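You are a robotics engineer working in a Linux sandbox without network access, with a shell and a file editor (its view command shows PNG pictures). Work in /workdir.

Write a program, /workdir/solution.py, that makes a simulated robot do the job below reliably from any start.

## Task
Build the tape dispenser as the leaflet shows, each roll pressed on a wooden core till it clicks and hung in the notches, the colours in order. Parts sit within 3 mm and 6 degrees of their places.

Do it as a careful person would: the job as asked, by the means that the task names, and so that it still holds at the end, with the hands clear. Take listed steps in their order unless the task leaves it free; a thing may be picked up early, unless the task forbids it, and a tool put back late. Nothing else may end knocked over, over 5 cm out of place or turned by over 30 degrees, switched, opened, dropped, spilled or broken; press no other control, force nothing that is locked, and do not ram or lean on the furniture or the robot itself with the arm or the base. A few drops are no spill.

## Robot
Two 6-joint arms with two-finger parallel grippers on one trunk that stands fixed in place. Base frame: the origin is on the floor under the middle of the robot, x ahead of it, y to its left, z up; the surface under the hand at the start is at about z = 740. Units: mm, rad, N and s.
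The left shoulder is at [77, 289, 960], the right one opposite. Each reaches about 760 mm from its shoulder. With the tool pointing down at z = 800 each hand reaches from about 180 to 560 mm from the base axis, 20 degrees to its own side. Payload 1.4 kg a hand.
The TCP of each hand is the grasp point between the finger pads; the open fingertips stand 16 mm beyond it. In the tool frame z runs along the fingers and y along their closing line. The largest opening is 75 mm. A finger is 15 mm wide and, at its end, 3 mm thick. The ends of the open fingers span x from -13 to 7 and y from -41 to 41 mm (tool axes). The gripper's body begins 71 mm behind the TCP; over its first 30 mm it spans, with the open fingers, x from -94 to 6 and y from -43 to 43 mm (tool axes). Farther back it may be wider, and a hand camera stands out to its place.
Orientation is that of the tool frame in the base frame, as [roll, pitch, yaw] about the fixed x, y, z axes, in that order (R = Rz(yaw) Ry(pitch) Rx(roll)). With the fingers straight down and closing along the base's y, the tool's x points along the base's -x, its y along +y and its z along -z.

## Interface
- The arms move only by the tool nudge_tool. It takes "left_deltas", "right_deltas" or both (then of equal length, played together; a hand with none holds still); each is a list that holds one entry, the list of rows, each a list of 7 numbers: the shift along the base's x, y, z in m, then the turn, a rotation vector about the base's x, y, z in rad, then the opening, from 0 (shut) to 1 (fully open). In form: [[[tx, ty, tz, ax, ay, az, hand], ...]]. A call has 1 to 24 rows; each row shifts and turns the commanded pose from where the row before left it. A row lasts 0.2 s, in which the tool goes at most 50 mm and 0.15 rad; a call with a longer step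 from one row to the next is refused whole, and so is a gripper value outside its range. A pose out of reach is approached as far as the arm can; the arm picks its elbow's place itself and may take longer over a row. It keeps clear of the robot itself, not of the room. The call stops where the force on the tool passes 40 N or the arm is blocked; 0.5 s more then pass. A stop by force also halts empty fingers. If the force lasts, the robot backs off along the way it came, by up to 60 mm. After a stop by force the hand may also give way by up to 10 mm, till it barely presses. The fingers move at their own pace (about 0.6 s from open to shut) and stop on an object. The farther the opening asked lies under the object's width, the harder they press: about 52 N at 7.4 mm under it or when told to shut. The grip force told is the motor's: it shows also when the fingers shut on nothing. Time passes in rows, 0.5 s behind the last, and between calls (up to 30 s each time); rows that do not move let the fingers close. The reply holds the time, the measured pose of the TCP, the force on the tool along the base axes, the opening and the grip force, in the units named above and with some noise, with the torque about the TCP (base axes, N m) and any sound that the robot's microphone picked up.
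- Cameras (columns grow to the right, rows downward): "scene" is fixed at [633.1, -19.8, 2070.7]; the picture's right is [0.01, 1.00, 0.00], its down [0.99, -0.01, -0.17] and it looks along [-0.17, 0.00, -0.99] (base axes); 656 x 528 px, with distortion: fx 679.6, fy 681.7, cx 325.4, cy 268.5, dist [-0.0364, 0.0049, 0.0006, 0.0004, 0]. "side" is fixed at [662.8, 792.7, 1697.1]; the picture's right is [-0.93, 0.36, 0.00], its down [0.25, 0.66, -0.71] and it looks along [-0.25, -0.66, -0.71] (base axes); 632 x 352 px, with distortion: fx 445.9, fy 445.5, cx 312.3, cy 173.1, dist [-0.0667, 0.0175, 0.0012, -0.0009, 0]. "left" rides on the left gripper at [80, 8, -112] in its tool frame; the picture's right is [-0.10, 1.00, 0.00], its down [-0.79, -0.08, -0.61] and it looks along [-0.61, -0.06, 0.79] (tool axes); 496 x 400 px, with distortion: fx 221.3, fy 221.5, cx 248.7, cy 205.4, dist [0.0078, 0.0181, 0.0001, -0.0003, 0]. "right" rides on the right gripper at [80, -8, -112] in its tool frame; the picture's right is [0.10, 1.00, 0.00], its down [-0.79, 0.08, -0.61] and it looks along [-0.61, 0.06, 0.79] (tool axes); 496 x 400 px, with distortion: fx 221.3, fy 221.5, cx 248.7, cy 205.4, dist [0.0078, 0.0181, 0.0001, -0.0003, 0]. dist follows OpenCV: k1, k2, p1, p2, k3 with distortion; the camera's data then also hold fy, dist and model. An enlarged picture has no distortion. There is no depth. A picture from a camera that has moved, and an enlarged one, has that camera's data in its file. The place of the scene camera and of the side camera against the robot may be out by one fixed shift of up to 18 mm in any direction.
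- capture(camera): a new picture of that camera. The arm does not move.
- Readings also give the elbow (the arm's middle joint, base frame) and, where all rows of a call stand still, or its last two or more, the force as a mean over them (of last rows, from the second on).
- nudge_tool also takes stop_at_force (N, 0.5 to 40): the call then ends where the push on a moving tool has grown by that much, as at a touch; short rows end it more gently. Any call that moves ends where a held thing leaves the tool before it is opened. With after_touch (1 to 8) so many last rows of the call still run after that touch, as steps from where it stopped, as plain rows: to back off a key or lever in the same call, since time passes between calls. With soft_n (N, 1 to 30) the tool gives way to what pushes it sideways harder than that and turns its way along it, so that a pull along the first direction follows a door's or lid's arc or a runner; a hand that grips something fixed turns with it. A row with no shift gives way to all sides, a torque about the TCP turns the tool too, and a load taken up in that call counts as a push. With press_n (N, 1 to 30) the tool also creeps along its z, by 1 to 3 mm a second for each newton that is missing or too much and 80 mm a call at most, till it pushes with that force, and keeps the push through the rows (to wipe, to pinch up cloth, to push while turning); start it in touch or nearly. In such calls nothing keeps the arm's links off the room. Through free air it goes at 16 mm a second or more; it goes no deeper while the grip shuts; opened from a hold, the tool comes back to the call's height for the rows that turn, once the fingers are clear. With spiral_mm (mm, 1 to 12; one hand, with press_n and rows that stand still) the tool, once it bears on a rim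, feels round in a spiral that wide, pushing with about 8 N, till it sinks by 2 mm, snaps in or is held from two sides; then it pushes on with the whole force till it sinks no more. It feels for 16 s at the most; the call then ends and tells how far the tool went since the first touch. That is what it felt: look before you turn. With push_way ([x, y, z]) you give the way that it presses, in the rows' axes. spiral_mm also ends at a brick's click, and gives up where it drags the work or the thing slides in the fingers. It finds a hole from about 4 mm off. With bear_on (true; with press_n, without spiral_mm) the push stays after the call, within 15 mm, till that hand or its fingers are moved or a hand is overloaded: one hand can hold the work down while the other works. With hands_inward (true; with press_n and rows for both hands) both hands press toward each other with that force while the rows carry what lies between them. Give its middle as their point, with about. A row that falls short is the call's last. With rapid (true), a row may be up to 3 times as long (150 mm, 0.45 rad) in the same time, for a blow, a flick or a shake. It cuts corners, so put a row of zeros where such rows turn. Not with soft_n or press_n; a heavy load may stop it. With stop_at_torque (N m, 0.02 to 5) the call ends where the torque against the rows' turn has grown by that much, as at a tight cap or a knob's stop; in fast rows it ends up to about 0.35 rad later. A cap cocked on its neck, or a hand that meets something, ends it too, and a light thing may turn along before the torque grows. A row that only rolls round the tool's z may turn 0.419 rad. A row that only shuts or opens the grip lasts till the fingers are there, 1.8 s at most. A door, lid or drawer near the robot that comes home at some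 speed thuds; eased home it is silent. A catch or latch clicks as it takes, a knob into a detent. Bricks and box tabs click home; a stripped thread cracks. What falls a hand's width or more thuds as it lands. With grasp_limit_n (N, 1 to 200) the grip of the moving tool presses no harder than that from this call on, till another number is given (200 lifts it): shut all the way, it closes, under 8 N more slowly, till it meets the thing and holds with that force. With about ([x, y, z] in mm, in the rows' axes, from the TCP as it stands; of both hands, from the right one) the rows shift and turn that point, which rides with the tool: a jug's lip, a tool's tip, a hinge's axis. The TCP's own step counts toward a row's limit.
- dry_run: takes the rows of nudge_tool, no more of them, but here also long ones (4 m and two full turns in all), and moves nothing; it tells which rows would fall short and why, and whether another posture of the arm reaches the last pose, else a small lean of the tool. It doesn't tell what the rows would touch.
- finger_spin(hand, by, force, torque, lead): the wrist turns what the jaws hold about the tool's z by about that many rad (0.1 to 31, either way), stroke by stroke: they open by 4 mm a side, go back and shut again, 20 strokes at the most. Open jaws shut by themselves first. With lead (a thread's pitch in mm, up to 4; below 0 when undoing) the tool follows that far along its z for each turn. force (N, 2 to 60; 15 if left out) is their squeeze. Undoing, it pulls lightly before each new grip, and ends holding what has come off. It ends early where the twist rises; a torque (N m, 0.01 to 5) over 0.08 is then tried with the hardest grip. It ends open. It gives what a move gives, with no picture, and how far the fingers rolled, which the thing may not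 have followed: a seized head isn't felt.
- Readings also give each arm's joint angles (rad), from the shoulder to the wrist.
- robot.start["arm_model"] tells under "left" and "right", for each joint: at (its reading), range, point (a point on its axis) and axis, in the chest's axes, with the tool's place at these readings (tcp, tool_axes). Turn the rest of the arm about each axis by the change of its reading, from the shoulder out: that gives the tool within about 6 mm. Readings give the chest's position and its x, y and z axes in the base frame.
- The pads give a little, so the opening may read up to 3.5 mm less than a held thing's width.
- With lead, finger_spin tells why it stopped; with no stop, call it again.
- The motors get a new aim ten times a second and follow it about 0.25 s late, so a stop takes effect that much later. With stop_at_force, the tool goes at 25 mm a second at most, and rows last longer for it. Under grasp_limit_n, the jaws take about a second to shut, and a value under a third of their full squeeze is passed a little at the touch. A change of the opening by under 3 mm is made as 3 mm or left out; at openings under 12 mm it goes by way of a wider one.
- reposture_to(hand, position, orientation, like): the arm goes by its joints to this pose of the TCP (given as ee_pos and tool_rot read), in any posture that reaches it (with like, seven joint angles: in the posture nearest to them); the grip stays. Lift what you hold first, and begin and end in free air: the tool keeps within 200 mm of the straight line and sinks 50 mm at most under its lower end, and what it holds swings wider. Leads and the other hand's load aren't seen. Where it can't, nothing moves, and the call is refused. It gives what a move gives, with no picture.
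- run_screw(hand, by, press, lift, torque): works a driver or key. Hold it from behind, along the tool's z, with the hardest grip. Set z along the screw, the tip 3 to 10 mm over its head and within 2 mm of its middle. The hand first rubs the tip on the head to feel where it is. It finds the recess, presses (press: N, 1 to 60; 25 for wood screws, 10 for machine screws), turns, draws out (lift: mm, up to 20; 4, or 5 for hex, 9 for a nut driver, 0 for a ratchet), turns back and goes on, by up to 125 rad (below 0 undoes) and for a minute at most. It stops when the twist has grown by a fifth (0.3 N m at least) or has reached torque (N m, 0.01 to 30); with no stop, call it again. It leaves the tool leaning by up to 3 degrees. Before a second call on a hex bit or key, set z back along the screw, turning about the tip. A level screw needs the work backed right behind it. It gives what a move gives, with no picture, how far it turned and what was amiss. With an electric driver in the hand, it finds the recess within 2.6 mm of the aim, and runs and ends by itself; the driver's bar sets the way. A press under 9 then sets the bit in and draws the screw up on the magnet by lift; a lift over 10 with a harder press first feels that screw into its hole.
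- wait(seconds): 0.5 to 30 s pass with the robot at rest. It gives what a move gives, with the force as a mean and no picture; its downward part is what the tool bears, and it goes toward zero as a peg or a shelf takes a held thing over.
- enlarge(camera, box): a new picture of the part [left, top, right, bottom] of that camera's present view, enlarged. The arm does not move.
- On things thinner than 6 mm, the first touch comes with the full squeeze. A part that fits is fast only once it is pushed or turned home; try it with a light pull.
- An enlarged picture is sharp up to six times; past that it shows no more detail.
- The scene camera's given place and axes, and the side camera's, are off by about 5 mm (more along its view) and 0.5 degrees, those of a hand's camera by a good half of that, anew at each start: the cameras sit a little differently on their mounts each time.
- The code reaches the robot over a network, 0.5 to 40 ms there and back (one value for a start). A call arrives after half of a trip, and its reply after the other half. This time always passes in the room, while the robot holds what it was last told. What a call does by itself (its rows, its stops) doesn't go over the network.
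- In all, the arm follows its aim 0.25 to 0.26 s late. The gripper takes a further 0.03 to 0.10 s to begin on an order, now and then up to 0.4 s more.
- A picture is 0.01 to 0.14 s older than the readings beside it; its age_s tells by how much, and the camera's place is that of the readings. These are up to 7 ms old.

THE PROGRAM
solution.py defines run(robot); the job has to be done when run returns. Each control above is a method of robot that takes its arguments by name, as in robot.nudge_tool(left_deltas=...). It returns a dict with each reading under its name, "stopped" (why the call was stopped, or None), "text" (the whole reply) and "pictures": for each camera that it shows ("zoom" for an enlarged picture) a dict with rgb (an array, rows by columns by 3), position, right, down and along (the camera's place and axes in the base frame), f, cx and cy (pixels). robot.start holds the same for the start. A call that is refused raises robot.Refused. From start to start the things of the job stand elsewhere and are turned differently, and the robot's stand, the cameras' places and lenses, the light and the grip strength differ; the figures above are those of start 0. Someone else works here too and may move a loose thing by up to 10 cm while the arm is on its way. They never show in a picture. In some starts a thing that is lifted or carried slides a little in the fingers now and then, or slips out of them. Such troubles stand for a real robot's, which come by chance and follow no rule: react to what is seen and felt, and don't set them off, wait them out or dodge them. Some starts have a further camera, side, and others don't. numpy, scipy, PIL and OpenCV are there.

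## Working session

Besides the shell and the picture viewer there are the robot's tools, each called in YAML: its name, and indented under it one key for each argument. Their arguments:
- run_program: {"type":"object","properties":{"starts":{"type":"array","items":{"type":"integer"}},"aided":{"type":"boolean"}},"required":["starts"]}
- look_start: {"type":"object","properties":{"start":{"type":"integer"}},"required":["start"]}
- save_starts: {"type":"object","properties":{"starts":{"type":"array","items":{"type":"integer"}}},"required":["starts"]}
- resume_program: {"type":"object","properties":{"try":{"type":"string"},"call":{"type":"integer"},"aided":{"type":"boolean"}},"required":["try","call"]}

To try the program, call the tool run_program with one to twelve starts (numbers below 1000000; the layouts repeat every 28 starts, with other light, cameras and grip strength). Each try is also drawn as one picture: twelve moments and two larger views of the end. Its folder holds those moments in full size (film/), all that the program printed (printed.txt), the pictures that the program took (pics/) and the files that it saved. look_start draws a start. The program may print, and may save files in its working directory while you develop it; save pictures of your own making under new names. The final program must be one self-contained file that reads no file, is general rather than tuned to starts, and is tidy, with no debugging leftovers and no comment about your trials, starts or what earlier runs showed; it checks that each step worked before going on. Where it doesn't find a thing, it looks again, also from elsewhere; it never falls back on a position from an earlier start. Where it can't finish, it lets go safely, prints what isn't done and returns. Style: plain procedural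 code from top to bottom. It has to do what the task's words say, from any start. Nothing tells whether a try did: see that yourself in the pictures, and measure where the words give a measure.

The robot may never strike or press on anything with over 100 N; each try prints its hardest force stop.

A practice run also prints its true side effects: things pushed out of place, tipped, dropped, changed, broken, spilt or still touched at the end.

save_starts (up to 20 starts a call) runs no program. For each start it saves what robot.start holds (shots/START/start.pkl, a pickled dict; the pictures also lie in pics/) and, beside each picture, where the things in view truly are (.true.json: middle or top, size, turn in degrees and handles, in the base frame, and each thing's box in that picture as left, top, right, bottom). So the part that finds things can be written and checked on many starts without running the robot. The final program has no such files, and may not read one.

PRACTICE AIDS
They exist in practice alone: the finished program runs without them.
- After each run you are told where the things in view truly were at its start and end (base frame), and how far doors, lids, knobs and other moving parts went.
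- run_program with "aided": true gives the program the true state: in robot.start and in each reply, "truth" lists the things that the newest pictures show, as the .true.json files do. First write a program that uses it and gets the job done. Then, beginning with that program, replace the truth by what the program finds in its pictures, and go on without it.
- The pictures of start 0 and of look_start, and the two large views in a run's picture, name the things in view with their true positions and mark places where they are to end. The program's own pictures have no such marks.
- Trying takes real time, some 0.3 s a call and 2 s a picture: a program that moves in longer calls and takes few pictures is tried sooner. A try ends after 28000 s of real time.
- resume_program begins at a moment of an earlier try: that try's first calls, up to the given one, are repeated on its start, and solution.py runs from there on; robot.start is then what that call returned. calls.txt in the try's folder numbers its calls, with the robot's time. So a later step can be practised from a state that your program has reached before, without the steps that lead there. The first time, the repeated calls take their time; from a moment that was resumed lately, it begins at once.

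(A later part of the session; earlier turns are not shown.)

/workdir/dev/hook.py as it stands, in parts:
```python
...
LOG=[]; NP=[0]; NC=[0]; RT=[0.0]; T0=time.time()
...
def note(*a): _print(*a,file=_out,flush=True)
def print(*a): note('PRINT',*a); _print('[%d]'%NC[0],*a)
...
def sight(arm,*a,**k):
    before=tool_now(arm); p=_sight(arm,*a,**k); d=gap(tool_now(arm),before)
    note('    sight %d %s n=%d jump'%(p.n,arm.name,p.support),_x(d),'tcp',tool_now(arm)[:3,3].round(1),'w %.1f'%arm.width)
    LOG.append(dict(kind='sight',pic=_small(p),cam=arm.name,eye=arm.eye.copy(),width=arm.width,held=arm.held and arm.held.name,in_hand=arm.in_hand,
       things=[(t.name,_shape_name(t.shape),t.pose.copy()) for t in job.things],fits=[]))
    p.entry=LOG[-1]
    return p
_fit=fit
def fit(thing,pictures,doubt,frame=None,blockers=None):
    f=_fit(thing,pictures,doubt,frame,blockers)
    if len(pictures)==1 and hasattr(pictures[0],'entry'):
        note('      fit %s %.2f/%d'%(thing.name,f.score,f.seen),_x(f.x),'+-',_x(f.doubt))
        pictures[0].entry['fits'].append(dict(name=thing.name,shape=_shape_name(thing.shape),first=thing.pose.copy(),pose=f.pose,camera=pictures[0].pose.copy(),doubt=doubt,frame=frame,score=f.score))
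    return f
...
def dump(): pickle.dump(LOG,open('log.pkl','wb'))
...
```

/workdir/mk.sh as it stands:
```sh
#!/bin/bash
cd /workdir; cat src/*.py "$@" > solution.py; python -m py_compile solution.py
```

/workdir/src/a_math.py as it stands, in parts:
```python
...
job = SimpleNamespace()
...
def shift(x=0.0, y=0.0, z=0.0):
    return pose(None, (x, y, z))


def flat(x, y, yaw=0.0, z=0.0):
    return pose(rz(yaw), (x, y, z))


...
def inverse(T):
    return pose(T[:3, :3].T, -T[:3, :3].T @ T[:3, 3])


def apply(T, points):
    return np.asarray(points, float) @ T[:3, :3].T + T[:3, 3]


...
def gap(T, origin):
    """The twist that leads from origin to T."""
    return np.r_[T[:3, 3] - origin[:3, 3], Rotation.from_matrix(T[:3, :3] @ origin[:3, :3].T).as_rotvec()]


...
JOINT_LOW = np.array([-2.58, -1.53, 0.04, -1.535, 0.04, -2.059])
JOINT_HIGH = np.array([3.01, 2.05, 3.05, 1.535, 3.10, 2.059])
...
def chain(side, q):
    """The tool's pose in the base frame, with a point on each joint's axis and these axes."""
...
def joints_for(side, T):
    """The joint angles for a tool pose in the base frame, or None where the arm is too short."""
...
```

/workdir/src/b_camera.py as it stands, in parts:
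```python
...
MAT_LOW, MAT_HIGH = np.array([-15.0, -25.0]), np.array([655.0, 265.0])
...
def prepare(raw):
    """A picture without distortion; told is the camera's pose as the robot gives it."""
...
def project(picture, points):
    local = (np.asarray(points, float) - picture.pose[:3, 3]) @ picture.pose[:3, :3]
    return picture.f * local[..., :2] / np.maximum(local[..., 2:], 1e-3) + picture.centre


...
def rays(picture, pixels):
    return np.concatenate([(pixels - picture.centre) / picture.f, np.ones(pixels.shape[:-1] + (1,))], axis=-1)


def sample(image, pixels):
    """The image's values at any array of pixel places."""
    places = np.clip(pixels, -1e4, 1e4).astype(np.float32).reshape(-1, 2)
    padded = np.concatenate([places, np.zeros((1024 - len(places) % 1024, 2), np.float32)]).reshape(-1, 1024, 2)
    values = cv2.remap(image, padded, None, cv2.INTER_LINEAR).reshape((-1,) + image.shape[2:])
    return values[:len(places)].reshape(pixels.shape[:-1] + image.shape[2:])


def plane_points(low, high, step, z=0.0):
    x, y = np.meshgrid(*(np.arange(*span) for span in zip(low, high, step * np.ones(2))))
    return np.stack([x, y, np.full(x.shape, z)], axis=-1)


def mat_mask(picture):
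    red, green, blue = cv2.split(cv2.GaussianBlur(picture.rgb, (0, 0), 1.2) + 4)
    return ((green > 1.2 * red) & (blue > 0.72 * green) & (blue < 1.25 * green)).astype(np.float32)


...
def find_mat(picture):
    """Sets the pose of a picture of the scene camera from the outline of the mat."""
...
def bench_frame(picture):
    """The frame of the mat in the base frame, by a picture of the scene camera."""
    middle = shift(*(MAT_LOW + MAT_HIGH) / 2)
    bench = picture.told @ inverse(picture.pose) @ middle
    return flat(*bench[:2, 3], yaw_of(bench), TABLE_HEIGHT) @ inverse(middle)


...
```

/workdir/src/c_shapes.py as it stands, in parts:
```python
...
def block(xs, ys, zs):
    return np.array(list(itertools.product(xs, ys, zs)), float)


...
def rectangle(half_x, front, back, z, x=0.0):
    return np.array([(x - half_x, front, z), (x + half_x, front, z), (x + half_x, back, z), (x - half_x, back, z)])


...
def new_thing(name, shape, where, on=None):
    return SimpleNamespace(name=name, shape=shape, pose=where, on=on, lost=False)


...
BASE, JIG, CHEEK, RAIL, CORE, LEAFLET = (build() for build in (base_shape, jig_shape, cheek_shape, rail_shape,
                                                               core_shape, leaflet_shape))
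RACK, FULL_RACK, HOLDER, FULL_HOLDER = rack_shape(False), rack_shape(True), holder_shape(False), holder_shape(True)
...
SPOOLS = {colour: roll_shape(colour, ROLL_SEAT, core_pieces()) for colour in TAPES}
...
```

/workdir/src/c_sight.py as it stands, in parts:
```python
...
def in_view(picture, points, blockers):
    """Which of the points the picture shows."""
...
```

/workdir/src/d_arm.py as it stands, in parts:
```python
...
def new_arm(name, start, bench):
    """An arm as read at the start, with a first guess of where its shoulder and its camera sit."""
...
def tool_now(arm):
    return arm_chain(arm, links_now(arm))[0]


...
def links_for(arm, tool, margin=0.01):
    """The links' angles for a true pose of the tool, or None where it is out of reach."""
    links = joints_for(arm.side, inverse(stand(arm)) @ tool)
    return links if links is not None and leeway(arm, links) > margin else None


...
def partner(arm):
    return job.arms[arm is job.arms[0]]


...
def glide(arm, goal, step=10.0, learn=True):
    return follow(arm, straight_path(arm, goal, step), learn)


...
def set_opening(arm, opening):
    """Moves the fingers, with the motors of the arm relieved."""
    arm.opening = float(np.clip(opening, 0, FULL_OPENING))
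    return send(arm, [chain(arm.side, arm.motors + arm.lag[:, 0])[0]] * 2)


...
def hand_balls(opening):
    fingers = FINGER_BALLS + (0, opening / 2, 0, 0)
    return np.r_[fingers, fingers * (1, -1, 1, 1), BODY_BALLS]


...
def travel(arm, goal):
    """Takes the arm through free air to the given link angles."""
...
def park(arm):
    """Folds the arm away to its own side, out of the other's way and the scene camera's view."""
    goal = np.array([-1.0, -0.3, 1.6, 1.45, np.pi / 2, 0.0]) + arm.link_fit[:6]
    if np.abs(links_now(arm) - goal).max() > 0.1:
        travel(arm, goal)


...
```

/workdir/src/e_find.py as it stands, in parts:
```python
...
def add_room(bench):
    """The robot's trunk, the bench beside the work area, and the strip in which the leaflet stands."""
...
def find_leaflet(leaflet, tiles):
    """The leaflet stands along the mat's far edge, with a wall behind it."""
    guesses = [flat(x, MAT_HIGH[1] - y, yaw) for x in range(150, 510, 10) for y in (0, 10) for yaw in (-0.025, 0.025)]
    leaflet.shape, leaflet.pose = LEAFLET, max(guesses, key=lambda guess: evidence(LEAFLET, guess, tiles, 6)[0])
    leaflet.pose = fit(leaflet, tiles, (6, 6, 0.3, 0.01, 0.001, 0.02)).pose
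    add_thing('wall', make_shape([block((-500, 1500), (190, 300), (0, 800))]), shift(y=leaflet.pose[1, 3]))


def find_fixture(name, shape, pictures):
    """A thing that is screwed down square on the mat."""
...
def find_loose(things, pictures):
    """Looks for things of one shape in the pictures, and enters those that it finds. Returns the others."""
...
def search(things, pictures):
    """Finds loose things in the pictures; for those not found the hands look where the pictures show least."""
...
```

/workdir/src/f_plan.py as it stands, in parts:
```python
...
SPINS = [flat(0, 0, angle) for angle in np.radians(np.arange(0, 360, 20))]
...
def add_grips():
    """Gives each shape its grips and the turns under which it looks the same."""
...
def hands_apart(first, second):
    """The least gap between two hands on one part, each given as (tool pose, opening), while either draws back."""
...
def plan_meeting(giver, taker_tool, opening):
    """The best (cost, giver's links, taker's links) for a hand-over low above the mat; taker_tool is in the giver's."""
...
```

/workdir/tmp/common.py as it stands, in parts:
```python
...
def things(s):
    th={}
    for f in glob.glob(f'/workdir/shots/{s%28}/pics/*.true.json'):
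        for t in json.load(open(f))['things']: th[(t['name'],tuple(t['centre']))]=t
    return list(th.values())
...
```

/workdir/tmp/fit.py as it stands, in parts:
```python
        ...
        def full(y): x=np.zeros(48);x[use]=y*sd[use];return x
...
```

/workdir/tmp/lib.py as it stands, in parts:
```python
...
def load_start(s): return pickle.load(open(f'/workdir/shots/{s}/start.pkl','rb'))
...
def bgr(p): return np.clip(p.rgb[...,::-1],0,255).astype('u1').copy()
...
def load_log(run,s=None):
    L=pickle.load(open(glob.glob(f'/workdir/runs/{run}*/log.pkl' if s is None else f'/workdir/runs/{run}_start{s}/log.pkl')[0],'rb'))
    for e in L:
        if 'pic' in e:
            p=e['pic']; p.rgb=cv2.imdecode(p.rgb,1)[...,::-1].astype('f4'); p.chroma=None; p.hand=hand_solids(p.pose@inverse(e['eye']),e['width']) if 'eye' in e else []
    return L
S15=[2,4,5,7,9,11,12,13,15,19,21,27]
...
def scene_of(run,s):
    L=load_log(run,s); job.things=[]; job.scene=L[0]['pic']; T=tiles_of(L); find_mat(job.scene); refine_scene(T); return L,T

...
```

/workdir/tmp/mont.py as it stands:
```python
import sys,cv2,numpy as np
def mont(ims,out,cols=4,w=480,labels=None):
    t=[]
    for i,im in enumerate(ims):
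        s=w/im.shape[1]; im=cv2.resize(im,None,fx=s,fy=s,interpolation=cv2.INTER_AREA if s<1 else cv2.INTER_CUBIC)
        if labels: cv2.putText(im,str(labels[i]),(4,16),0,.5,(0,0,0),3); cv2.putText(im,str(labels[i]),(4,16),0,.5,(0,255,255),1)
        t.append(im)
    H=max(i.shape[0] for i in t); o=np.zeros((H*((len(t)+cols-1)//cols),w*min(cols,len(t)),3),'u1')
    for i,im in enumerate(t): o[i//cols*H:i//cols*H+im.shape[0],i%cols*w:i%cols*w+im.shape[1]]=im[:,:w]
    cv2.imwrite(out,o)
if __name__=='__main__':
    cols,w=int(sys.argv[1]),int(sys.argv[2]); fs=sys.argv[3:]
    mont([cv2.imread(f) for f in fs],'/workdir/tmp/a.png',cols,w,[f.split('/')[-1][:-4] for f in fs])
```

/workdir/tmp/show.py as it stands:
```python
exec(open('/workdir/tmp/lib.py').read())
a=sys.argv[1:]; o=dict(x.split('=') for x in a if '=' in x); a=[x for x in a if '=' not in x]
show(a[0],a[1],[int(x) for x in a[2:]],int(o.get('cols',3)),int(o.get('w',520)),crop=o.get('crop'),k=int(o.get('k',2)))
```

View /workdir/tmp/a.png

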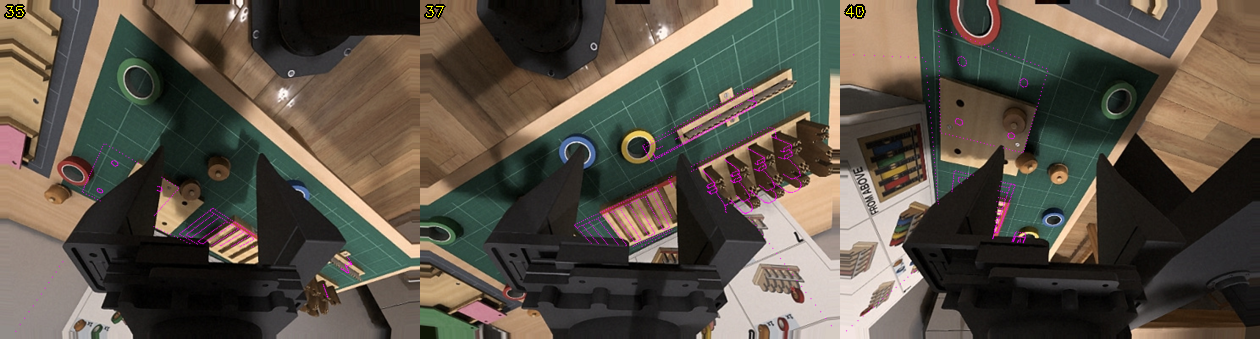

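```bash
cd /workdir && cat > dev/e10.py <<'E'
def _run(robot):
    job.robot=robot; add_grips()
    job.scene, job.things = prepare(robot.start['pictures']['scene']), []
    find_mat(job.scene); bench=bench_frame(job.scene); job.arms=[new_arm(n,robot.start,bench) for n in('left','right')]; add_room(bench)
    rng=np.random.default_rng(0); R=[]
    def dry(arm,qs):
        rows,last=[],arm.aim
        for q in qs:
            T=chain(arm.side,q)[0]; x=gap(T,last); rows.append([*(x[:3]/1000).tolist(),*x[3:].tolist(),1.0]); last=T
        try: return robot.dry_run(**{arm.name+'_deltas':[rows]})['text']
        except robot.Refused as e: return 'REFUSED '+str(e)
    for arm in job.arms:
        park(partner(arm))
        q0=np.array([0.3,0.35,1.5,1.2,1.57,0]); travel(arm,q0); q0=joints_for(arm.side,arm.aim)
        n=0
        while n<220:
            q=rng.uniform(JOINT_LOW+.05,JOINT_HIGH-.05); q[0]=rng.uniform(-1,1.8); q[2]=rng.uniform(.6,3); T,P,_=chain(arm.side,q)
            if T[2,2]>.2 or not 750<T[2,3]<1100 or T[0,3]<100 or T[0,3]>(300 if n%3 else 700) or np.abs(joints_for(arm.side,T)-q).max()>.01: continue
            qs=[q0+(q-q0)*k/24 for k in range(1,25)]; n+=1
            R.append((arm.side,qs,dry(arm,qs),partner(arm).motors))
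    LOG.append(dict(kind='dry',R=R))
    L,Rr=job.arms; park(Rr)
    job.base=new_thing('base',BASE,flat(300,500)); sp=new_thing('sp',SPOOLS['red'],np.eye(4))
    g=sp.shape.grips[4]; Rr.held=sp; Rr.grip=g; Rr.in_hand=inverse(g.tool); h=sp.shape.grips[-1]
    rooms=[hands_apart((g.tool,g.release),(spin@h.tool,h.opening)) for spin in SPINS]; note(np.round(rooms,1))
    spin=SPINS[int(np.argmax(rooms))]; c,ql,qr=plan_meeting(Rr,Rr.in_hand@spin@h.tool,h.opening); note(c,ql,qr)
    Rr.held=None; set_opening(Rr,48); travel(Rr,ql); set_opening(L,34); travel(L,qr); sight(L); sight(Rr)
    goal=tool_now(Rr)@Rr.in_hand@spin@h.tool
    note(dry(L,[links_for(L,goal@shift(z=z))-L.link_fit[:6] for z in range(-45,70,5)]))
    note(glide(L,goal@shift(z=-15)),L.heard); sight(L); sight(Rr)
    r=robot.reposture_to(hand='left',position=list(robot.last['left_ee_pos']),orientation=list(robot.last['left_tool_rot'])) if 0 else None
E
./mk.sh dev/hook.py dev/e10.py; cat > tmp/t_per.py <<'E'
exec(open('/workdir/tmp/lib.py').read())
def mat_agreement(picture, camera):
    pixels = plane_points((8, 8), picture.size - 8, 8)[..., :2].reshape(-1, 2)
    ways = rays(picture, pixels) @ camera[:3, :3].T
    spots = camera[:3, 3] + ways * (camera[2, 3] / np.maximum(-ways[:, 2:], 0.05))
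    picture.pose = camera
    expected = np.all((spots[:, :2] > MAT_LOW) & (spots[:, :2] < MAT_HIGH), axis=1)
    expected[expected] = in_view(picture, spots[expected], job.things)
    return expected @ (2 * sample(mat_mask(picture), pixels) - 1)
for s in S15:
    if s==4: continue
    L,T=scene_of('015',s); bench=bench_frame(job.scene); lf=add_room(bench); find_leaflet(lf,T); job.things=job.things[2:]
    job.jig=find_fixture('jig',JIG,T); rack=find_fixture('rack',FULL_RACK,T); holder=find_fixture('holder',FULL_HOLDER,T)
    base=new_thing('base',BASE,np.eye(4)); m=find_loose([base],T); o=[]
    for e in L:
        if e['kind']=='sight' and e['pic'].support:
            p=e['pic']; c=p.pose; p.hand=[]
            sc=[mat_agreement(p,shift(50*i,50*j)@c) for i in(-1,0,1) for j in(-1,0,1)]
            o.append(int(sc[4]-max(sc[:4]+sc[5:])))
    print(s,o)
E
python tmp/t_per.py
```

```text
2 [119, 304, 167, 35, 392, 294, 79, 228, 73, 150, 107, 197, 235, 179, 28, 134]
5 [133, 0, 108, 255, 394, 106, 140, 174, 52, 111, 140, 81, 165, 160, 34, 157]
7 [100, 227, 56, 348, 76, 161, 170, 17, 98, 257, 128, 212, 28, 200, 118, 182]
9 [134, 99, 315, 216, 164, 178, 119, 228, 34, 203, 167, 137, 146, 150, 118, 117]
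11 [188, 383, 93, 277, 104, 182, 174, 68, 71, 143, 209, 130, 118, 274, 143, 82]
12 [144, 305, 228, 236, 173, 162, 238, 161, 270, 183, 241, 204, 243, 224, 269, 201]
13 [153, 97, 129, 211, 106, 130, 143, 163, 283, 142, 151, 188, 209, 260, 189, 192]
15 [96, 245, 45, 323, 208, 89, 229, 28, 143, 270, 210, 174, 201, 461, 193, 57]
19 [95, 222, 13, 368, 373, 281, 213, 92, 105, 126, 137, 170, 239, 50, 201, 165]
21 [120, 53, 189, 108, 95, 87, 83, 139, 148, 146, 166, 149, 133, 227, 148, 128]
27 [95, 164, 67, 108, 63, 115, 169, 122, 163, 174, 70, 172, -101, 242]
```

run_program:
  starts: [21]

```text
start 21: the program ran to its end; ended at 66 s after 460 calls; force stops 0; side effects: none; picture: runs/017_start21/film.png
truly, at the start (base frame, mm): dispenser base middle [506.0, 61.0, 748.0], turned -92.0 degrees; notched cheek middle [515.0, 317.0, 772.0], turned -90.0 degrees; notched cheek middle [515.0, 281.0, 772.0], turned -90.0 degrees; notched cheek middle [515.0, 245.0, 772.0], turned -90.0 degrees; notched cheek middle [515.0, 209.0, 772.0], turned -90.0 degrees; notched cheek middle [515.0, 173.0, 772.0], turned -90.0 degrees; combed rail middle [405.0, 230.0, 757.0], turned -90.0 degrees; wooden core middle [385.0, -103.0, 754.0], turned -17.0 degrees; wooden core middle [444.0, -112.0, 756.0], turned -138.0 degrees; wooden core middle [612.0, -285.0, 754.0], turned -66.0 degrees; wooden core middle [479.0, -178.0, 761.0], turned -90.0 degrees; red tape roll middle [540.0, -273.0, 747.0], turned 65.0 degrees; yellow tape roll middle [387.0, 95.0, 747.0], turned -107.0 degrees; green tape roll middle [352.0, -245.0, 747.0], turned -99.0 degrees; blue tape roll middle [352.0, 18.0, 747.0], turned 102.0 degrees; front cover middle [397.0, -454.0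, 755.0], turned -89.0 degrees
truly, at the end (base frame, mm): dispenser base middle [506.0, 61.0, 748.0], turned -92.0 degrees; notched cheek middle [515.0, 317.0, 772.0], turned -90.0 degrees; notched cheek middle [515.0, 281.0, 772.0], turned -90.0 degrees; notched cheek middle [515.0, 245.0, 772.0], turned -90.0 degrees; notched cheek middle [515.0, 209.0, 772.0], turned -90.0 degrees; notched cheek middle [515.0, 173.0, 772.0], turned -90.0 degrees; combed rail middle [405.0, 230.0, 757.0], turned -90.0 degrees; wooden core middle [385.0, -103.0, 754.0], turned -17.0 degrees; wooden core middle [444.0, -112.0, 756.0], turned -138.0 degrees; wooden core middle [612.0, -285.0, 754.0], turned -66.0 degrees; wooden core middle [479.0, -178.0, 761.0], turned -90.0 degrees; red tape roll middle [540.0, -273.0, 747.0], turned 65.0 degrees; yellow tape roll middle [387.0, 95.0, 747.0], turned -107.0 degrees; green tape roll middle [352.0, -245.0, 747.0], turned -99.0 degrees; blue tape roll middle [352.0, 18.0, 747.0], turned 102.0 degrees; leaflet middle [683.0, 53.0, 873.0], turned -88.0 degrees
```

```bash
cd /workdir && cut -c1-400 runs/017_start21/debug.txt | head -40; python - <<'E'
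exec(open('/workdir/tmp/lib.py').read())
import re,collections
R=[e for e in load_log('017') if e['kind']=='dry'][0]['R']
C=collections.Counter(re.sub(r'[-\d.]+','#',r[2])[:160] for r in R)
for k,v in C.most_common(12): print(v,repr(k))
print([r[2] for r in R if 'body' in r[2]][0])
E
python tmp/show.py 017 21 $(grep ' sight' runs/017_start21/debug.txt | awk '{print $2}') cols=4 w=400
```

```text
[-3.4 -3.4 -2.9  4.9 11.1 17.6 11.6  5.7 -2.6 -3.4 -4.5 -4.  -4.1 -1.   7.9  2.5 -3.9 -4.3]
0.5831767278154668 [ 0.26  0.62  2.25 -0.37  0.79  1.76] [ 0.67  0.24  2.4  -0.46  1.48  0.7 ]
    sight 455 left n=633 jump [-17.9 5.5 -8.0 | 1.2 3.3 -4.0] tcp [346.3  36.3 119.8] w 34.3
    sight 456 right n=1146 jump [-9.1 5.3 3.0 | 1.0 -0.0 -0.1] tcp [407.3  74.4  93.8] w 48.0
every row is in reach
None time_s: 65.9
left_ee_pos: [388.3, -31.7, 863.2]
left_tool_rot: [-2.258, 0.628, -2.773]
left_contact_force: [-2.9, 3.1, 2.4]
left_wrist_torque: [0.11, 0.06, -0.12]
left_grip_width: 34.3
left_finger_force: 0.0
left_joint angles: [0.71, 0.367, 0.0, 2.321, -0.578, 1.534, 0.794]
left_elbow: [147.0, 224.9, 1206.0]
right_ee_pos: [410.0, -50.5, 834.0]
right_tool_rot: [2.414, -0.714, 2.215]
right_contact_force: [-0.5, -1.4, 1.3]
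right_wrist_torque: [-0.05, 0.06, 0.02]
right_grip_width: 48.0
right_finger_force: 0.0
right_joint angles: [0.271, 0.613, 0.0, 2.25, -0.382, 0.798, 1.756]
right_elbow: [225.0, -254.0, 1176.1]
left joints allow a turn about the tool's z of: [2.967, -1.222]
chest position: [-0.0, 0.1, 959.9]
chest axes: [[1.0, 0.0, 0.0], [0.0, 1.0, 0.0], [0.0, 0.0, 1.0]]
    sight 459 left n=693 jump [0.3 0.4 0.8 | 0.1 -0.0 -0.1] tcp [374.9  52.  109. ] w 34.3
    sight 460 right n=1090 jump [-0.1 -0.1 -0.1 | -0.0 -0.0 0.0] tcp [407.3  74.2  93.7] w 48.0
END call 460 t 66 real 77 cpu 8
272 'every row is in reach'
11 "right hand would fall short: row #, #, #, # (row #: the arm would meet the robot's body; short by # mm and # rad; no clear posture reaches the last pose from he"
10 "left hand would fall short: row # (row #: the arm would meet the robot's body; short by # mm and # rad; no clear posture reaches the last pose from here; it doe"
9 "left hand would fall short: row #, #, #, #, # (row #: the arm would meet the robot's body; short by # mm and # rad; no clear posture reaches the last pose from "
9 "left hand would fall short: row #, #, #, # (row #: the arm would meet the robot's body; short by # mm and # rad; no clear posture reaches the last pose from her"
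9 "left hand would fall short: row #, #, #, #, #, #, # (row #: the arm would meet the robot's body; short by # mm and # rad; no clear posture reaches the last pose"
9 "right hand would fall short: row #, #, #, #, #, #, # (row #: the arm would meet the robot's body; short by # mm and # rad; no clear posture reaches the last pos"
9 "right hand would fall short: row #, #, #, #, #, #, #, #, # (row #: the arm would meet the robot's body; short by # mm and # rad; no clear posture reaches the la"
8 "left hand would fall short: row #, #, #, #, #, # (row #: the arm would meet the robot's body; short by # mm and # rad; no clear posture reaches the last pose fr"
8 "right hand would fall short: row # (row #: the arm would meet the robot's body; short by # mm and # rad; no clear posture reaches the last pose from here; it do"
8 "right hand would fall short: row #, #, #, #, #, #, #, # (row #: the arm would meet the robot's body; short by # mm and # rad; no clear posture reaches the last "
7 "left hand would fall short: row #, #, #, #, #, #, #, #, #, # (row #: the arm would meet the robot's body; short by # mm and # rad; no clear posture reaches the "
left hand would fall short: row 16, 17, 18, 19, 20, 21, 22, 23, 24 (row 16: the arm would meet the robot's body; short by 6.0 mm and 0.087 rad; no clear posture reaches the last pose from here)
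```

View /workdir/tmp/a.png

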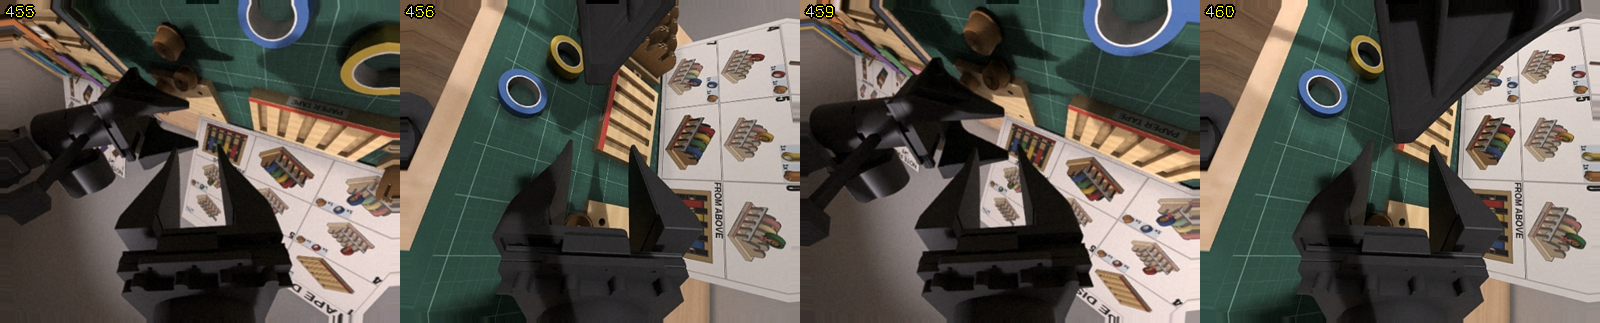

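```bash
cd /workdir && python - <<'E'
exec(open('/workdir/tmp/lib.py').read())
import re,collections
R=[e for e in load_log('017') if e['kind']=='dry'][0]['R']
print(collections.Counter(re.search(r'\(row \d+: ([^;]*)',r[2]).group(1) if 'short' in r[2] else r[2][:30] for r in R))
rows=[];ok=[]
for side,qs,t,_ in R:
    m=re.search(r'\(row (\d+): the arm would meet',t)
    if m:
        k=int(m.group(1))-1; rows.append((side,qs[max(k-1,0)],qs[k])); ok+=[(side,q) for q in qs[:k]]
    elif 'every' in t: ok+=[(side,q) for q in qs]
pickle.dump((rows,ok),open('tmp/body.pkl','wb'))
B=hand_balls(75)
def pts(side,q):
    T,P,A=chain(side,q); return np.r_[apply(T,B[:,:3]),P[3:5]],np.r_[B[:,3],40,40]
from scipy.optimize import minimize
def boxd(P,lo,hi): 
    d=np.maximum(lo-P,P-hi); return np.linalg.norm(np.maximum(d,0),axis=-1)+np.minimum(d.max(-1),0)
for side,a,b in rows[::3]:
    P,r=pts(side,b); i=np.argmin(P[:,0]-r); d=boxd(P,np.array([-200,-400,850]),np.array([110,400,925]))-r
    print(int(side),b.round(2),'minx',P[i].round(),'ball',B[min(i,len(B)-1)].round(),'dtrunk %.0f'%d.min())
E
```

```text
Counter({'every row is in reach': 272, "the arm would meet the robot's body": 161, 'the arm would meet the other arm': 7})
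1 [1.27 0.49 2.23 0.83 2.52 0.2 ] minx [110. 182. 939.] ball [  94.    0. -131.   27.] dtrunk -18
1 [-0.05 -0.97  2.58  1.07  1.48 -0.66] minx [  61.  381. 1006.] ball [  94.    0. -131.   27.] dtrunk 33
1 [ 0.51  0.89  2.15  1.12  2.05 -0.38] minx [152. 325. 812.] ball [  6. -40.  16.   0.] dtrunk 54
1 [-0.03  0.95  1.94  1.39  1.76 -0.22] minx [156. 309. 834.] ball [  6. -40.  16.   0.] dtrunk 49
1 [ 1.37  0.95  1.76 -0.72  2.12 -1.18] minx [139. -84. 915.] ball [  84.    0. -117.   14.] dtrunk -11
1 [1.08 1.16 1.05 0.14 0.16 0.39] minx [ 130. -235.  911.] ball [  6. -40.  16.   0.] dtrunk 20
1 [ 1.44  0.73  0.74  1.05  2.2  -1.08] minx [ 109. -165. 1193.] ball [ -44.    0. -185.   37.] dtrunk 133
1 [-0.03  0.65  2.41  0.59  0.69 -1.03] minx [163. 351. 802.] ball [  94.    0. -131.   27.] dtrunk 45
1 [-0.3   1.43  1.96  1.24  2.61 -1.05] minx [126. 378. 758.] ball [-92. -60. -60.   3.] dtrunk 74
1 [0.94 0.35 2.28 0.56 2.19 0.7 ] minx [119. 132. 875.] ball [  94.    0. -131.   27.] dtrunk -18
1 [ 0.81 -0.06  2.63  0.19  1.33 -0.57] minx [149. 138. 871.] ball [  6. -60. -68.   3.] dtrunk 36
1 [ 1.22  0.39  2.14  0.65  2.15 -0.65] minx [155.   7. 979.] ball [ -44.    0. -185.   37.] dtrunk 27
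1 [-0.27  0.68  2.04  1.33  1.66 -0.56] minx [153. 335. 860.] ball [  6. -40.  16.   0.] dtrunk 43
1 [-0.24  0.75  2.34  0.58  2.49 -0.8 ] minx [148. 476. 790.] ball [  6. -40.  16.   0.] dtrunk 62
1 [0.86 0.62 1.92 1.06 1.56 0.11] minx [173. 145. 969.] ball [  94.    0. -131.   27.] dtrunk 50
1 [-0.17  1.26  2.27  0.6   0.51  0.25] minx [132. 241. 753.] ball [  6.  60. -60.   3.] dtrunk 39
1 [ 1.61  0.82  1.65 -1.18  2.68 -1.66] minx [  26. -176. 1004.] ball [ -44.    0. -185.   37.] dtrunk 21
1 [ 1.65 -0.44  2.34  1.39  2.6   0.61] minx [  32.  152. 1113.] ball [ -44.    0. -185.   37.] dtrunk 53
1 [0.37 0.28 2.38 0.71 0.87 0.85] minx [ 175.  145. 1013.] ball [  94.    0. -131.   27.] dtrunk 48
1 [ 0.94  0.02  2.62 -0.12  1.31  1.22] minx [ 69.  59. 949.] ball [  94.    0. -131.   27.] dtrunk -3
1 [ 0.05 -0.47  2.42  1.39  2.08  1.54] minx [113. 307. 986.] ball [  6.  60. -60.   3.] dtrunk 10
1 [-0.58  0.74  2.18  1.22  0.99 -0.61] minx [139. 407. 946.] ball [  94.    0. -131.   27.] dtrunk 9
1 [ 1.51  1.18  0.72 -0.01  2.21 -1.16] minx [  83. -271. 1019.] ball [ -44.    0. -185.   37.] dtrunk 12
1 [ 1.01 -0.81  2.96  0.74  2.54 -0.67] minx [ 91. 221. 997.] ball [ -44.    0. -185.   37.] dtrunk 11
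1 [0.77 0.98 1.51 1.43 1.04 0.33] minx [156.  14. 829.] ball [  6. -40.  16.   0.] dtrunk 50
1 [1.27 0.06 2.53 0.14 2.28 0.38] minx [ 90. 149. 873.] ball [  94.    0. -131.   27.] dtrunk -47
1 [ 0.37 -0.06  2.65  0.34  0.55  0.42] minx [104. 219. 976.] ball [  94.    0. -131.   27.] dtrunk 24
-1 [1.31 0.81 1.77 0.95 2.47 0.18] minx [130. -87. 912.] ball [  94.    0. -131.   27.] dtrunk -7
-1 [ 0.6  -0.7   2.54  1.25  1.95 -1.08] minx [ 144. -243. 1155.] ball [  84.    0. -117.   14.] dtrunk 26
-1 [ 0.89  0.73  2.26  0.83  2.15 -0.26] minx [ 153. -209.  822.] ball [  6.  60. -68.   3.] dtrunk 48
-1 [ 0.81 -1.2   2.53  1.35  1.95  0.73] minx [ -15. -273. 1000.] ball [  94.    0. -131.   27.] dtrunk 23
-1 [0.64 0.41 2.42 0.15 0.44 0.07] minx [ 145. -191.  887.] ball [  94.    0. -131.   27.] dtrunk 8
-1 [ 0.88  0.64  2.3   0.71  1.85 -0.7 ] minx [ 146. -115.  776.] ball [-100.   60.  -68.    3.] dtrunk 47
-1 [1.31 0.81 1.56 0.18 2.59 0.98] minx [152. 160. 808.] ball [  94.    0. -131.   27.] dtrunk 25
-1 [-0.96  0.21  2.99 -1.02  0.38 -0.22] minx [ 129. -398.  970.] ball [  84.    0. -117.   14.] dtrunk 9
-1 [ 1.18  1.19  1.42 -0.63  0.98 -1.04] minx [155. 240. 811.] ball [-100.   60.  -68.    3.] dtrunk 56
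-1 [-0.57  0.29  2.53  1.16  0.66 -1.49] minx [  90. -385.  871.] ball [  94.    0. -131.   27.] dtrunk -42
-1 [ 0.72  0.31  2.19  0.55  0.47 -1.34] minx [159. -15. 864.] ball [-5. 40. 16.  0.] dtrunk 49
-1 [0.83 1.09 1.9  1.17 2.4  0.62] minx [ 145. -164.  863.] ball [  94.    0. -131.   27.] dtrunk 8
-1 [0.52 0.66 2.22 1.31 2.15 1.01] minx [ 127. -171.  927.] ball [  94.    0. -131.   27.] dtrunk -9
-1 [1.19 0.97 1.57 1.38 2.1  0.72] minx [ 96. -49. 907.] ball [  94.    0. -131.   27.] dtrunk -41
-1 [ 1.26  0.66  2.37 -0.63  2.11 -0.88] minx [142. -44. 933.] ball [  84.    0. -117.   14.] dtrunk -7
-1 [ 1.19  0.68  2.28 -0.14  2.16 -1.15] minx [168. -32. 935.] ball [  84.    0. -117.   14.] dtrunk 18
-1 [0.77 0.26 2.09 1.17 1.54 0.41] minx [ 125. -158. 1033.] ball [  94.    0. -131.   27.] dtrunk 36
-1 [ 0.54  0.72  2.23  1.23  2.19 -0.98] minx [ 156. -233.  845.] ball [-100.   60.  -68.    3.] dtrunk 43
-1 [ 1.12  0.58  2.2  -0.66  0.94 -0.9 ] minx [120. 105. 908.] ball [-100.   60.  -68.    3.] dtrunk 7
-1 [1.08 0.86 2.15 0.9  2.2  0.49] minx [  92. -173.  880.] ball [  94.    0. -131.   27.] dtrunk -45
-1 [-0.24  0.86  2.3   0.97  0.66 -0.38] minx [ 149. -325.  919.] ball [  94.    0. -131.   27.] dtrunk 12
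-1 [-0.13  0.59  2.39  1.01  0.93  1.28] minx [ 148. -298.  850.] ball [-92. -60. -60.   3.] dtrunk 35
-1 [0.1  1.08 1.98 1.15 1.12 0.54] minx [ 143. -221.  784.] ball [  6. -40.  16.   0.] dtrunk 73
-1 [ 0.88  0.88  2.16 -0.76  1.01  1.55] minx [167.  40. 868.] ball [  94.    0. -131.   27.] dtrunk 30
-1 [-0.65  0.35  2.16  1.09  1.95  0.1 ] minx [ 121. -474.  864.] ball [  6. -40.  16.   0.] dtrunk 54
-1 [ 0.17 -0.85  2.51  1.24  1.99  1.33] minx [ 129. -288. 1173.] ball [  84.    0. -117.   14.] dtrunk 28
-1 [ 0.97  0.85  2.38  0.24  2.4  -0.97] minx [182. -97. 826.] ball [ -44.    0. -185.   37.] dtrunk 39
-1 [ 0.07 -0.65  2.62  0.82  2.53 -0.14] minx [  70. -340. 1010.] ball [  94.    0. -131.   27.] dtrunk 58
-1 [ 1.38 -0.34  2.47  0.91  1.87  0.44] minx [  26. -234.  993.] ball [  94.    0. -131.   27.] dtrunk -34
```

```bash
cd /workdir && python - <<'E'
exec(open('/workdir/tmp/lib.py').read())
rows,ok=pickle.load(open('tmp/body.pkl','rb'))
def boxd(P,lo,hi): 
    d=np.maximum(lo-P,P-hi); return np.linalg.norm(np.maximum(d,0),axis=-1)+np.minimum(d.max(-1),0)
def key(side,q):
    T,P,A=chain(side,q); K=np.r_[apply(T,[(0,0,0),(-44,0,-85),(94,0,-131)]),P[4:5],P[3:4]]; return K*(1,side,1)
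O=np.array([key(*o) for o in ok]); Bd=np.array([key(s,b) for s,a,b in rows])
# lowest x of the TCP among accepted rows, by z and y band
for name,i in(('tcp',0),('palm',1),('cam',2),('wrist',3)):
    print(name)
    for z in range(750,1250,50):
        print(z,[int(O[m,i,0].min()) if (m:=(O[:,i,2]>=z)&(O[:,i,2]<z+50)&(O[:,i,1]>=y)&(O[:,i,1]<y+100)).any() else None for y in range(-400,600,100)])
for k in Bd[np.argsort(Bd[:,0,2])][::3]: print(k[0].round(),k[1].round(),k[3].round())
E
```

```text
tcp
750 [281, 275, 270, 197, 218, 170, 179, 163, 166, 187]
800 [None, 238, 230, 189, 173, 179, 178, 187, 242, 117]
850 [170, 178, 267, 142, 138, 126, 167, 188, 168, 112]
900 [196, 161, 203, 160, 121, 134, 161, 155, 136, 115]
950 [231, 238, 191, 115, 134, 140, 138, 184, 189, 150]
1000 [226, 205, 124, 194, 126, 117, 153, 237, 175, 103]
1050 [None, None, 108, 205, 113, 101, 155, 207, 125, 135]
1100 [None, None, None, None, None, None, None, None, 160, None]
1150 [None, None, None, None, None, None, None, None, None, None]
1200 [None, None, None, None, None, None, None, None, None, None]
palm
750 [None, 417, 453, 525, 253, 238, 225, 234, 251, 262]
800 [None, 243, 283, 228, 234, 221, 224, 240, 190, 276]
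850 [None, 215, 233, 203, 210, 204, 215, 212, 233, 197]
900 [195, 266, 181, 194, 202, 175, 240, 175, 160, 166]
950 [179, 222, 213, 222, 100, 128, 123, 165, 156, 176]
1000 [241, 140, 228, 135, 147, 78, 109, 180, 149, 221]
1050 [None, None, 205, 99, 120, 67, 102, 134, 123, 192]
1100 [None, None, 105, 131, 148, 90, 107, 137, 136, 330]
1150 [None, None, None, None, None, 168, 114, 159, 174, None]
1200 [None, None, None, None, None, None, None, None, None, None]
cam
750 [None, 216, 157, 400, 500, 466, 193, 198, 165, 483]
800 [None, 239, 170, 202, 179, 233, 164, 174, 185, 443]
850 [None, 161, 228, 68, 17, 18, 93, 93, 112, 122]
900 [None, 204, 217, 98, -14, 21, 102, 90, 137, 107]
950 [None, 129, 94, 19, 82, -9, 6, 28, 46, 98]
1000 [None, None, 294, 180, 30, 11, -10, 8, 74, 120]
1050 [None, None, 266, 120, 112, 33, 9, 8, 1, 259]
1100 [None, None, None, 267, 150, -8, -33, 25, 95, 301]
1150 [None, None, None, 244, 184, 105, 129, 344, 48, None]
1200 [None, None, None, None, None, 54, None, None, 260, None]
wrist
750 [None, None, 376, 441, 207, 206, 288, 242, 297, None]
800 [None, None, 422, 447, 224, 194, 279, 232, 201, 326]
850 [None, 182, 178, 174, 198, 197, 255, 218, 191, 497]
900 [None, 146, 176, 143, 158, 232, 217, 184, 180, 269]
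950 [None, 189, 206, 135, 98, 138, 112, 222, 172, 315]
1000 [None, 113, 68, 152, 34, 34, 48, 107, 242, 301]
1050 [None, 245, 115, 133, 102, 39, 61, 110, 145, 263]
1100 [None, None, 99, 175, 96, 50, 53, 100, 202, 274]
1150 [None, None, 142, 93, 214, 63, 63, 99, 339, None]
1200 [None, None, None, None, None, 136, 71, 102, 241, None]
[190. 351. 690.] [195. 258. 712.] [188. 195. 763.]
[284. 234. 742.] [231. 157. 763.] [191. 108. 815.]
[300.  38. 749.] [226.   7. 801.] [177.  10. 865.]
[223. 223. 758.] [225. 134. 795.] [221.  82. 857.]
[210. 233. 763.] [213. 151. 811.] [220. 107. 880.]
[264. -30. 765.] [295.  28. 834.] [284.  70. 903.]
[286. -29. 767.] [211. -36. 827.] [157.  -3. 878.]
[200. 344. 769.] [232. 341. 859.] [260. 301. 924.]
[196. 393. 774.] [221. 410. 864.] [204. 419. 943.]
[167. 252. 775.] [262. 261. 775.] [331. 297. 799.]
[192. 277. 780.] [218. 202. 834.] [203. 144. 889.]
[226. 348. 783.] [212. 283. 853.] [203. 262. 931.]
[166. 176. 789.] [244. 227. 768.] [286. 296. 766.]
[233. 307. 793.] [216. 213. 789.] [221. 138. 819.]
[ 267. -137.  798.] [ 231. -120.  886.] [234. -88. 960.]
[175. 228. 801.] [227. 304. 825.] [238. 375. 864.]
[158. 560. 807.] [214. 487. 834.] [258. 446. 888.]
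[213. 202. 810.] [223. 295. 830.] [202. 363. 869.]
[215. 112. 813.] [214. 110. 909.] [208. 145. 982.]
[184. 205. 817.] [244. 280. 818.] [269. 352. 846.]
[201. 405. 819.] [253. 361. 886.] [277. 295. 927.]
[199. 371. 820.] [235. 381. 909.] [240. 360. 987.]
[174. 349. 827.] [247. 363. 887.] [280. 366. 961.]
[291. 284. 828.] [217. 223. 828.] [183. 151. 846.]
[264. 281. 829.] [217. 199. 820.] [182. 132. 851.]
[204. 148. 831.] [221. 242. 829.] [241. 313. 864.]
[212. 106. 832.] [209.  78. 924.] [ 202.   93. 1004.]
[174.  22. 836.] [263.  57. 845.] [316. 112. 871.]
[193. 148. 837.] [236. 110. 914.] [282. 115. 981.]
[202. 300. 839.] [239. 386. 858.] [253. 450. 906.]
[196. 195. 842.] [219. 171. 932.] [ 205.  170. 1012.]
[216. 202. 845.] [236. 118. 886.] [225.  61. 943.]
[239. 159. 846.] [197.  81. 881.] [139.  43. 925.]
[207.  89. 848.] [206.  34. 926.] [ 185.   18. 1003.]
[306. 388. 852.] [240. 424. 910.] [164. 448. 927.]
[217.  -1. 855.] [181.  -9. 943.] [119. -21. 995.]
[191. 106. 857.] [255. 167. 893.] [287. 212. 953.]
[180. 351. 859.] [203. 261. 881.] [251. 205. 915.]
[218. 219. 860.] [184. 170. 935.] [124. 133. 976.]
[165. 198. 862.] [252. 232. 884.] [302. 289. 914.]
[205. 306. 868.] [236. 226. 909.] [233. 167. 965.]
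[159.  15. 874.] [224.  57. 931.] [246. 101. 995.]
[178. 409. 877.] [160. 361. 958.] [ 114.  343. 1023.]
[176. 169. 884.] [131. 180. 968.] [  65.  191. 1013.]
[168.  96. 895.] [229. 160. 931.] [246. 228. 973.]
[ 199. -257.  902.] [ 157. -180.  939.] [148. -99. 948.]
[166. 168. 910.] [120. 209. 983.] [ 100.  273. 1029.]
[145. 373. 916.] [202. 308. 958.] [ 226.  263. 1021.]
[208. 352. 926.] [232. 262. 949.] [222. 193. 992.]
[241. 270. 937.] [ 243.  284. 1031.] [ 209.  306. 1102.]
[191. 329. 939.] [ 167.  263. 1005.] [ 147.  241. 1081.]
[164. 238. 948.] [ 131.  239. 1038.] [  72.  233. 1093.]
[ 236. -208.  962.] [ 154. -225. 1007.] [  88. -202. 1050.]
[225. 329. 971.] [ 220.  292. 1059.] [ 178.  260. 1122.]
[204. 305. 984.] [148. 227. 992.] [  91.  183. 1029.]
[ 219. -192. 1046.] [ 151. -171. 1110.] [  76. -147. 1131.]
```

```bash
cd /workdir && python - <<'E'
exec(open('/workdir/tmp/lib.py').read())
rows,ok=pickle.load(open('tmp/body.pkl','rb'))
def boxd(P,lo,hi): 
    d=np.maximum(lo-P,P-hi); return np.linalg.norm(np.maximum(d,0),axis=-1)+np.minimum(d.max(-1),0)
from scipy.optimize import minimize
def fr(side,q):
    T=chain(side,q)[0]; return T
TO=np.array([fr(*o) for o in ok]); TB=np.array([fr(s,b) for s,a,b in rows]); TA=np.array([fr(s,a) for s,a,b in rows])
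TO=TO[np.minimum(TO[:,0,3],(TO@(-44,0,-166,1))[:,0])<300]
def room(T,p,mode):
    z0,z1,Y=p[:3]
    if mode=='box':
        x0,x1,y,zt,zb,m=p[3:9]; L=block(np.linspace(x0,x1,4),np.linspace(-y,y,3),np.linspace(zt,zb,5)); r=np.full(len(L),m)
    else:
        a=np.array([p[3],0,p[4]]);b=np.array([p[5],0,p[6]]); L=np.linspace(a,b,8); r=np.linspace(p[7],p[8],8)
    P=np.einsum('nij,kj->nki',T[:,:3,:3],L)+T[:,None,:3,3]
    d=(boxd(P,np.array([-200,-Y,z0]),np.array([110,Y,z1]))-r).min(1)
    Q=P.copy(); Q[...,1]=np.abs(Q[...,1]); e=(np.hypot(np.hypot(Q[...,0]-60,Q[...,1]-300),np.maximum(np.abs(Q[...,2]-930)-p[10],0))-r-p[9]).min(1)
    return np.minimum(d,e)
for mode,p0 in(('box',[800,880,450,-60,6,30,10,-170,40,40,40]),('caps',[800,880,450,0,0,-44,-166,70,70,40,40])):
    def loss(p): return np.minimum(np.maximum(-room(TO,p,mode),0),10).sum()*.5+np.minimum(np.maximum(room(TB,p,mode),0),15).sum()
    r=minimize(loss,p0,method='Powell',options=dict(maxfev=2500)); p=r.x
    print(mode,p.round(),r.fun,np.percentile(room(TB,p,mode),[5,25,50,75,85,90,95]).round(),np.sort(room(TO,p,mode))[:12].round())
E
python - <<'E'
exec(open('/workdir/tmp/lib.py').read())
ims=[]
for s in(0,3,5,21):
  for cam in('scene','side'):
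    st=load_start(s)
    if cam not in st['pictures']: continue
    p=prepare(st['pictures'][cam]); p.pose=p.told; im=bgr(p)
    for z,c in((893,(0,255,255)),(800,(255,0,255))):
        cv2.polylines(im,[project(p,rectangle(110,-400,400,z)*(1,1,1)).astype('i4')],True,c,1)
    ims.append(im)
mont(ims[:6],'tmp/a.png',3,560)
E
```

```text
box [ 561.  855.  424. -100.   21.   59.    2. -104.   40.    7.   45.] 893.4522826539264 [-33. -14.  -5.   4.  18.  46.  64.] [-55. -43. -43. -39. -35. -31. -31. -30. -27. -27. -26. -26.]
caps [592. 833. 411. -18. -37. -56. -73. 112. 118.  14.   6.] 768.4576610248339 [-32. -14.  -4.   2.  13.  47.  59.] [-33. -29. -26. -25. -25. -23. -20. -20. -19. -17. -17. -17.]
```

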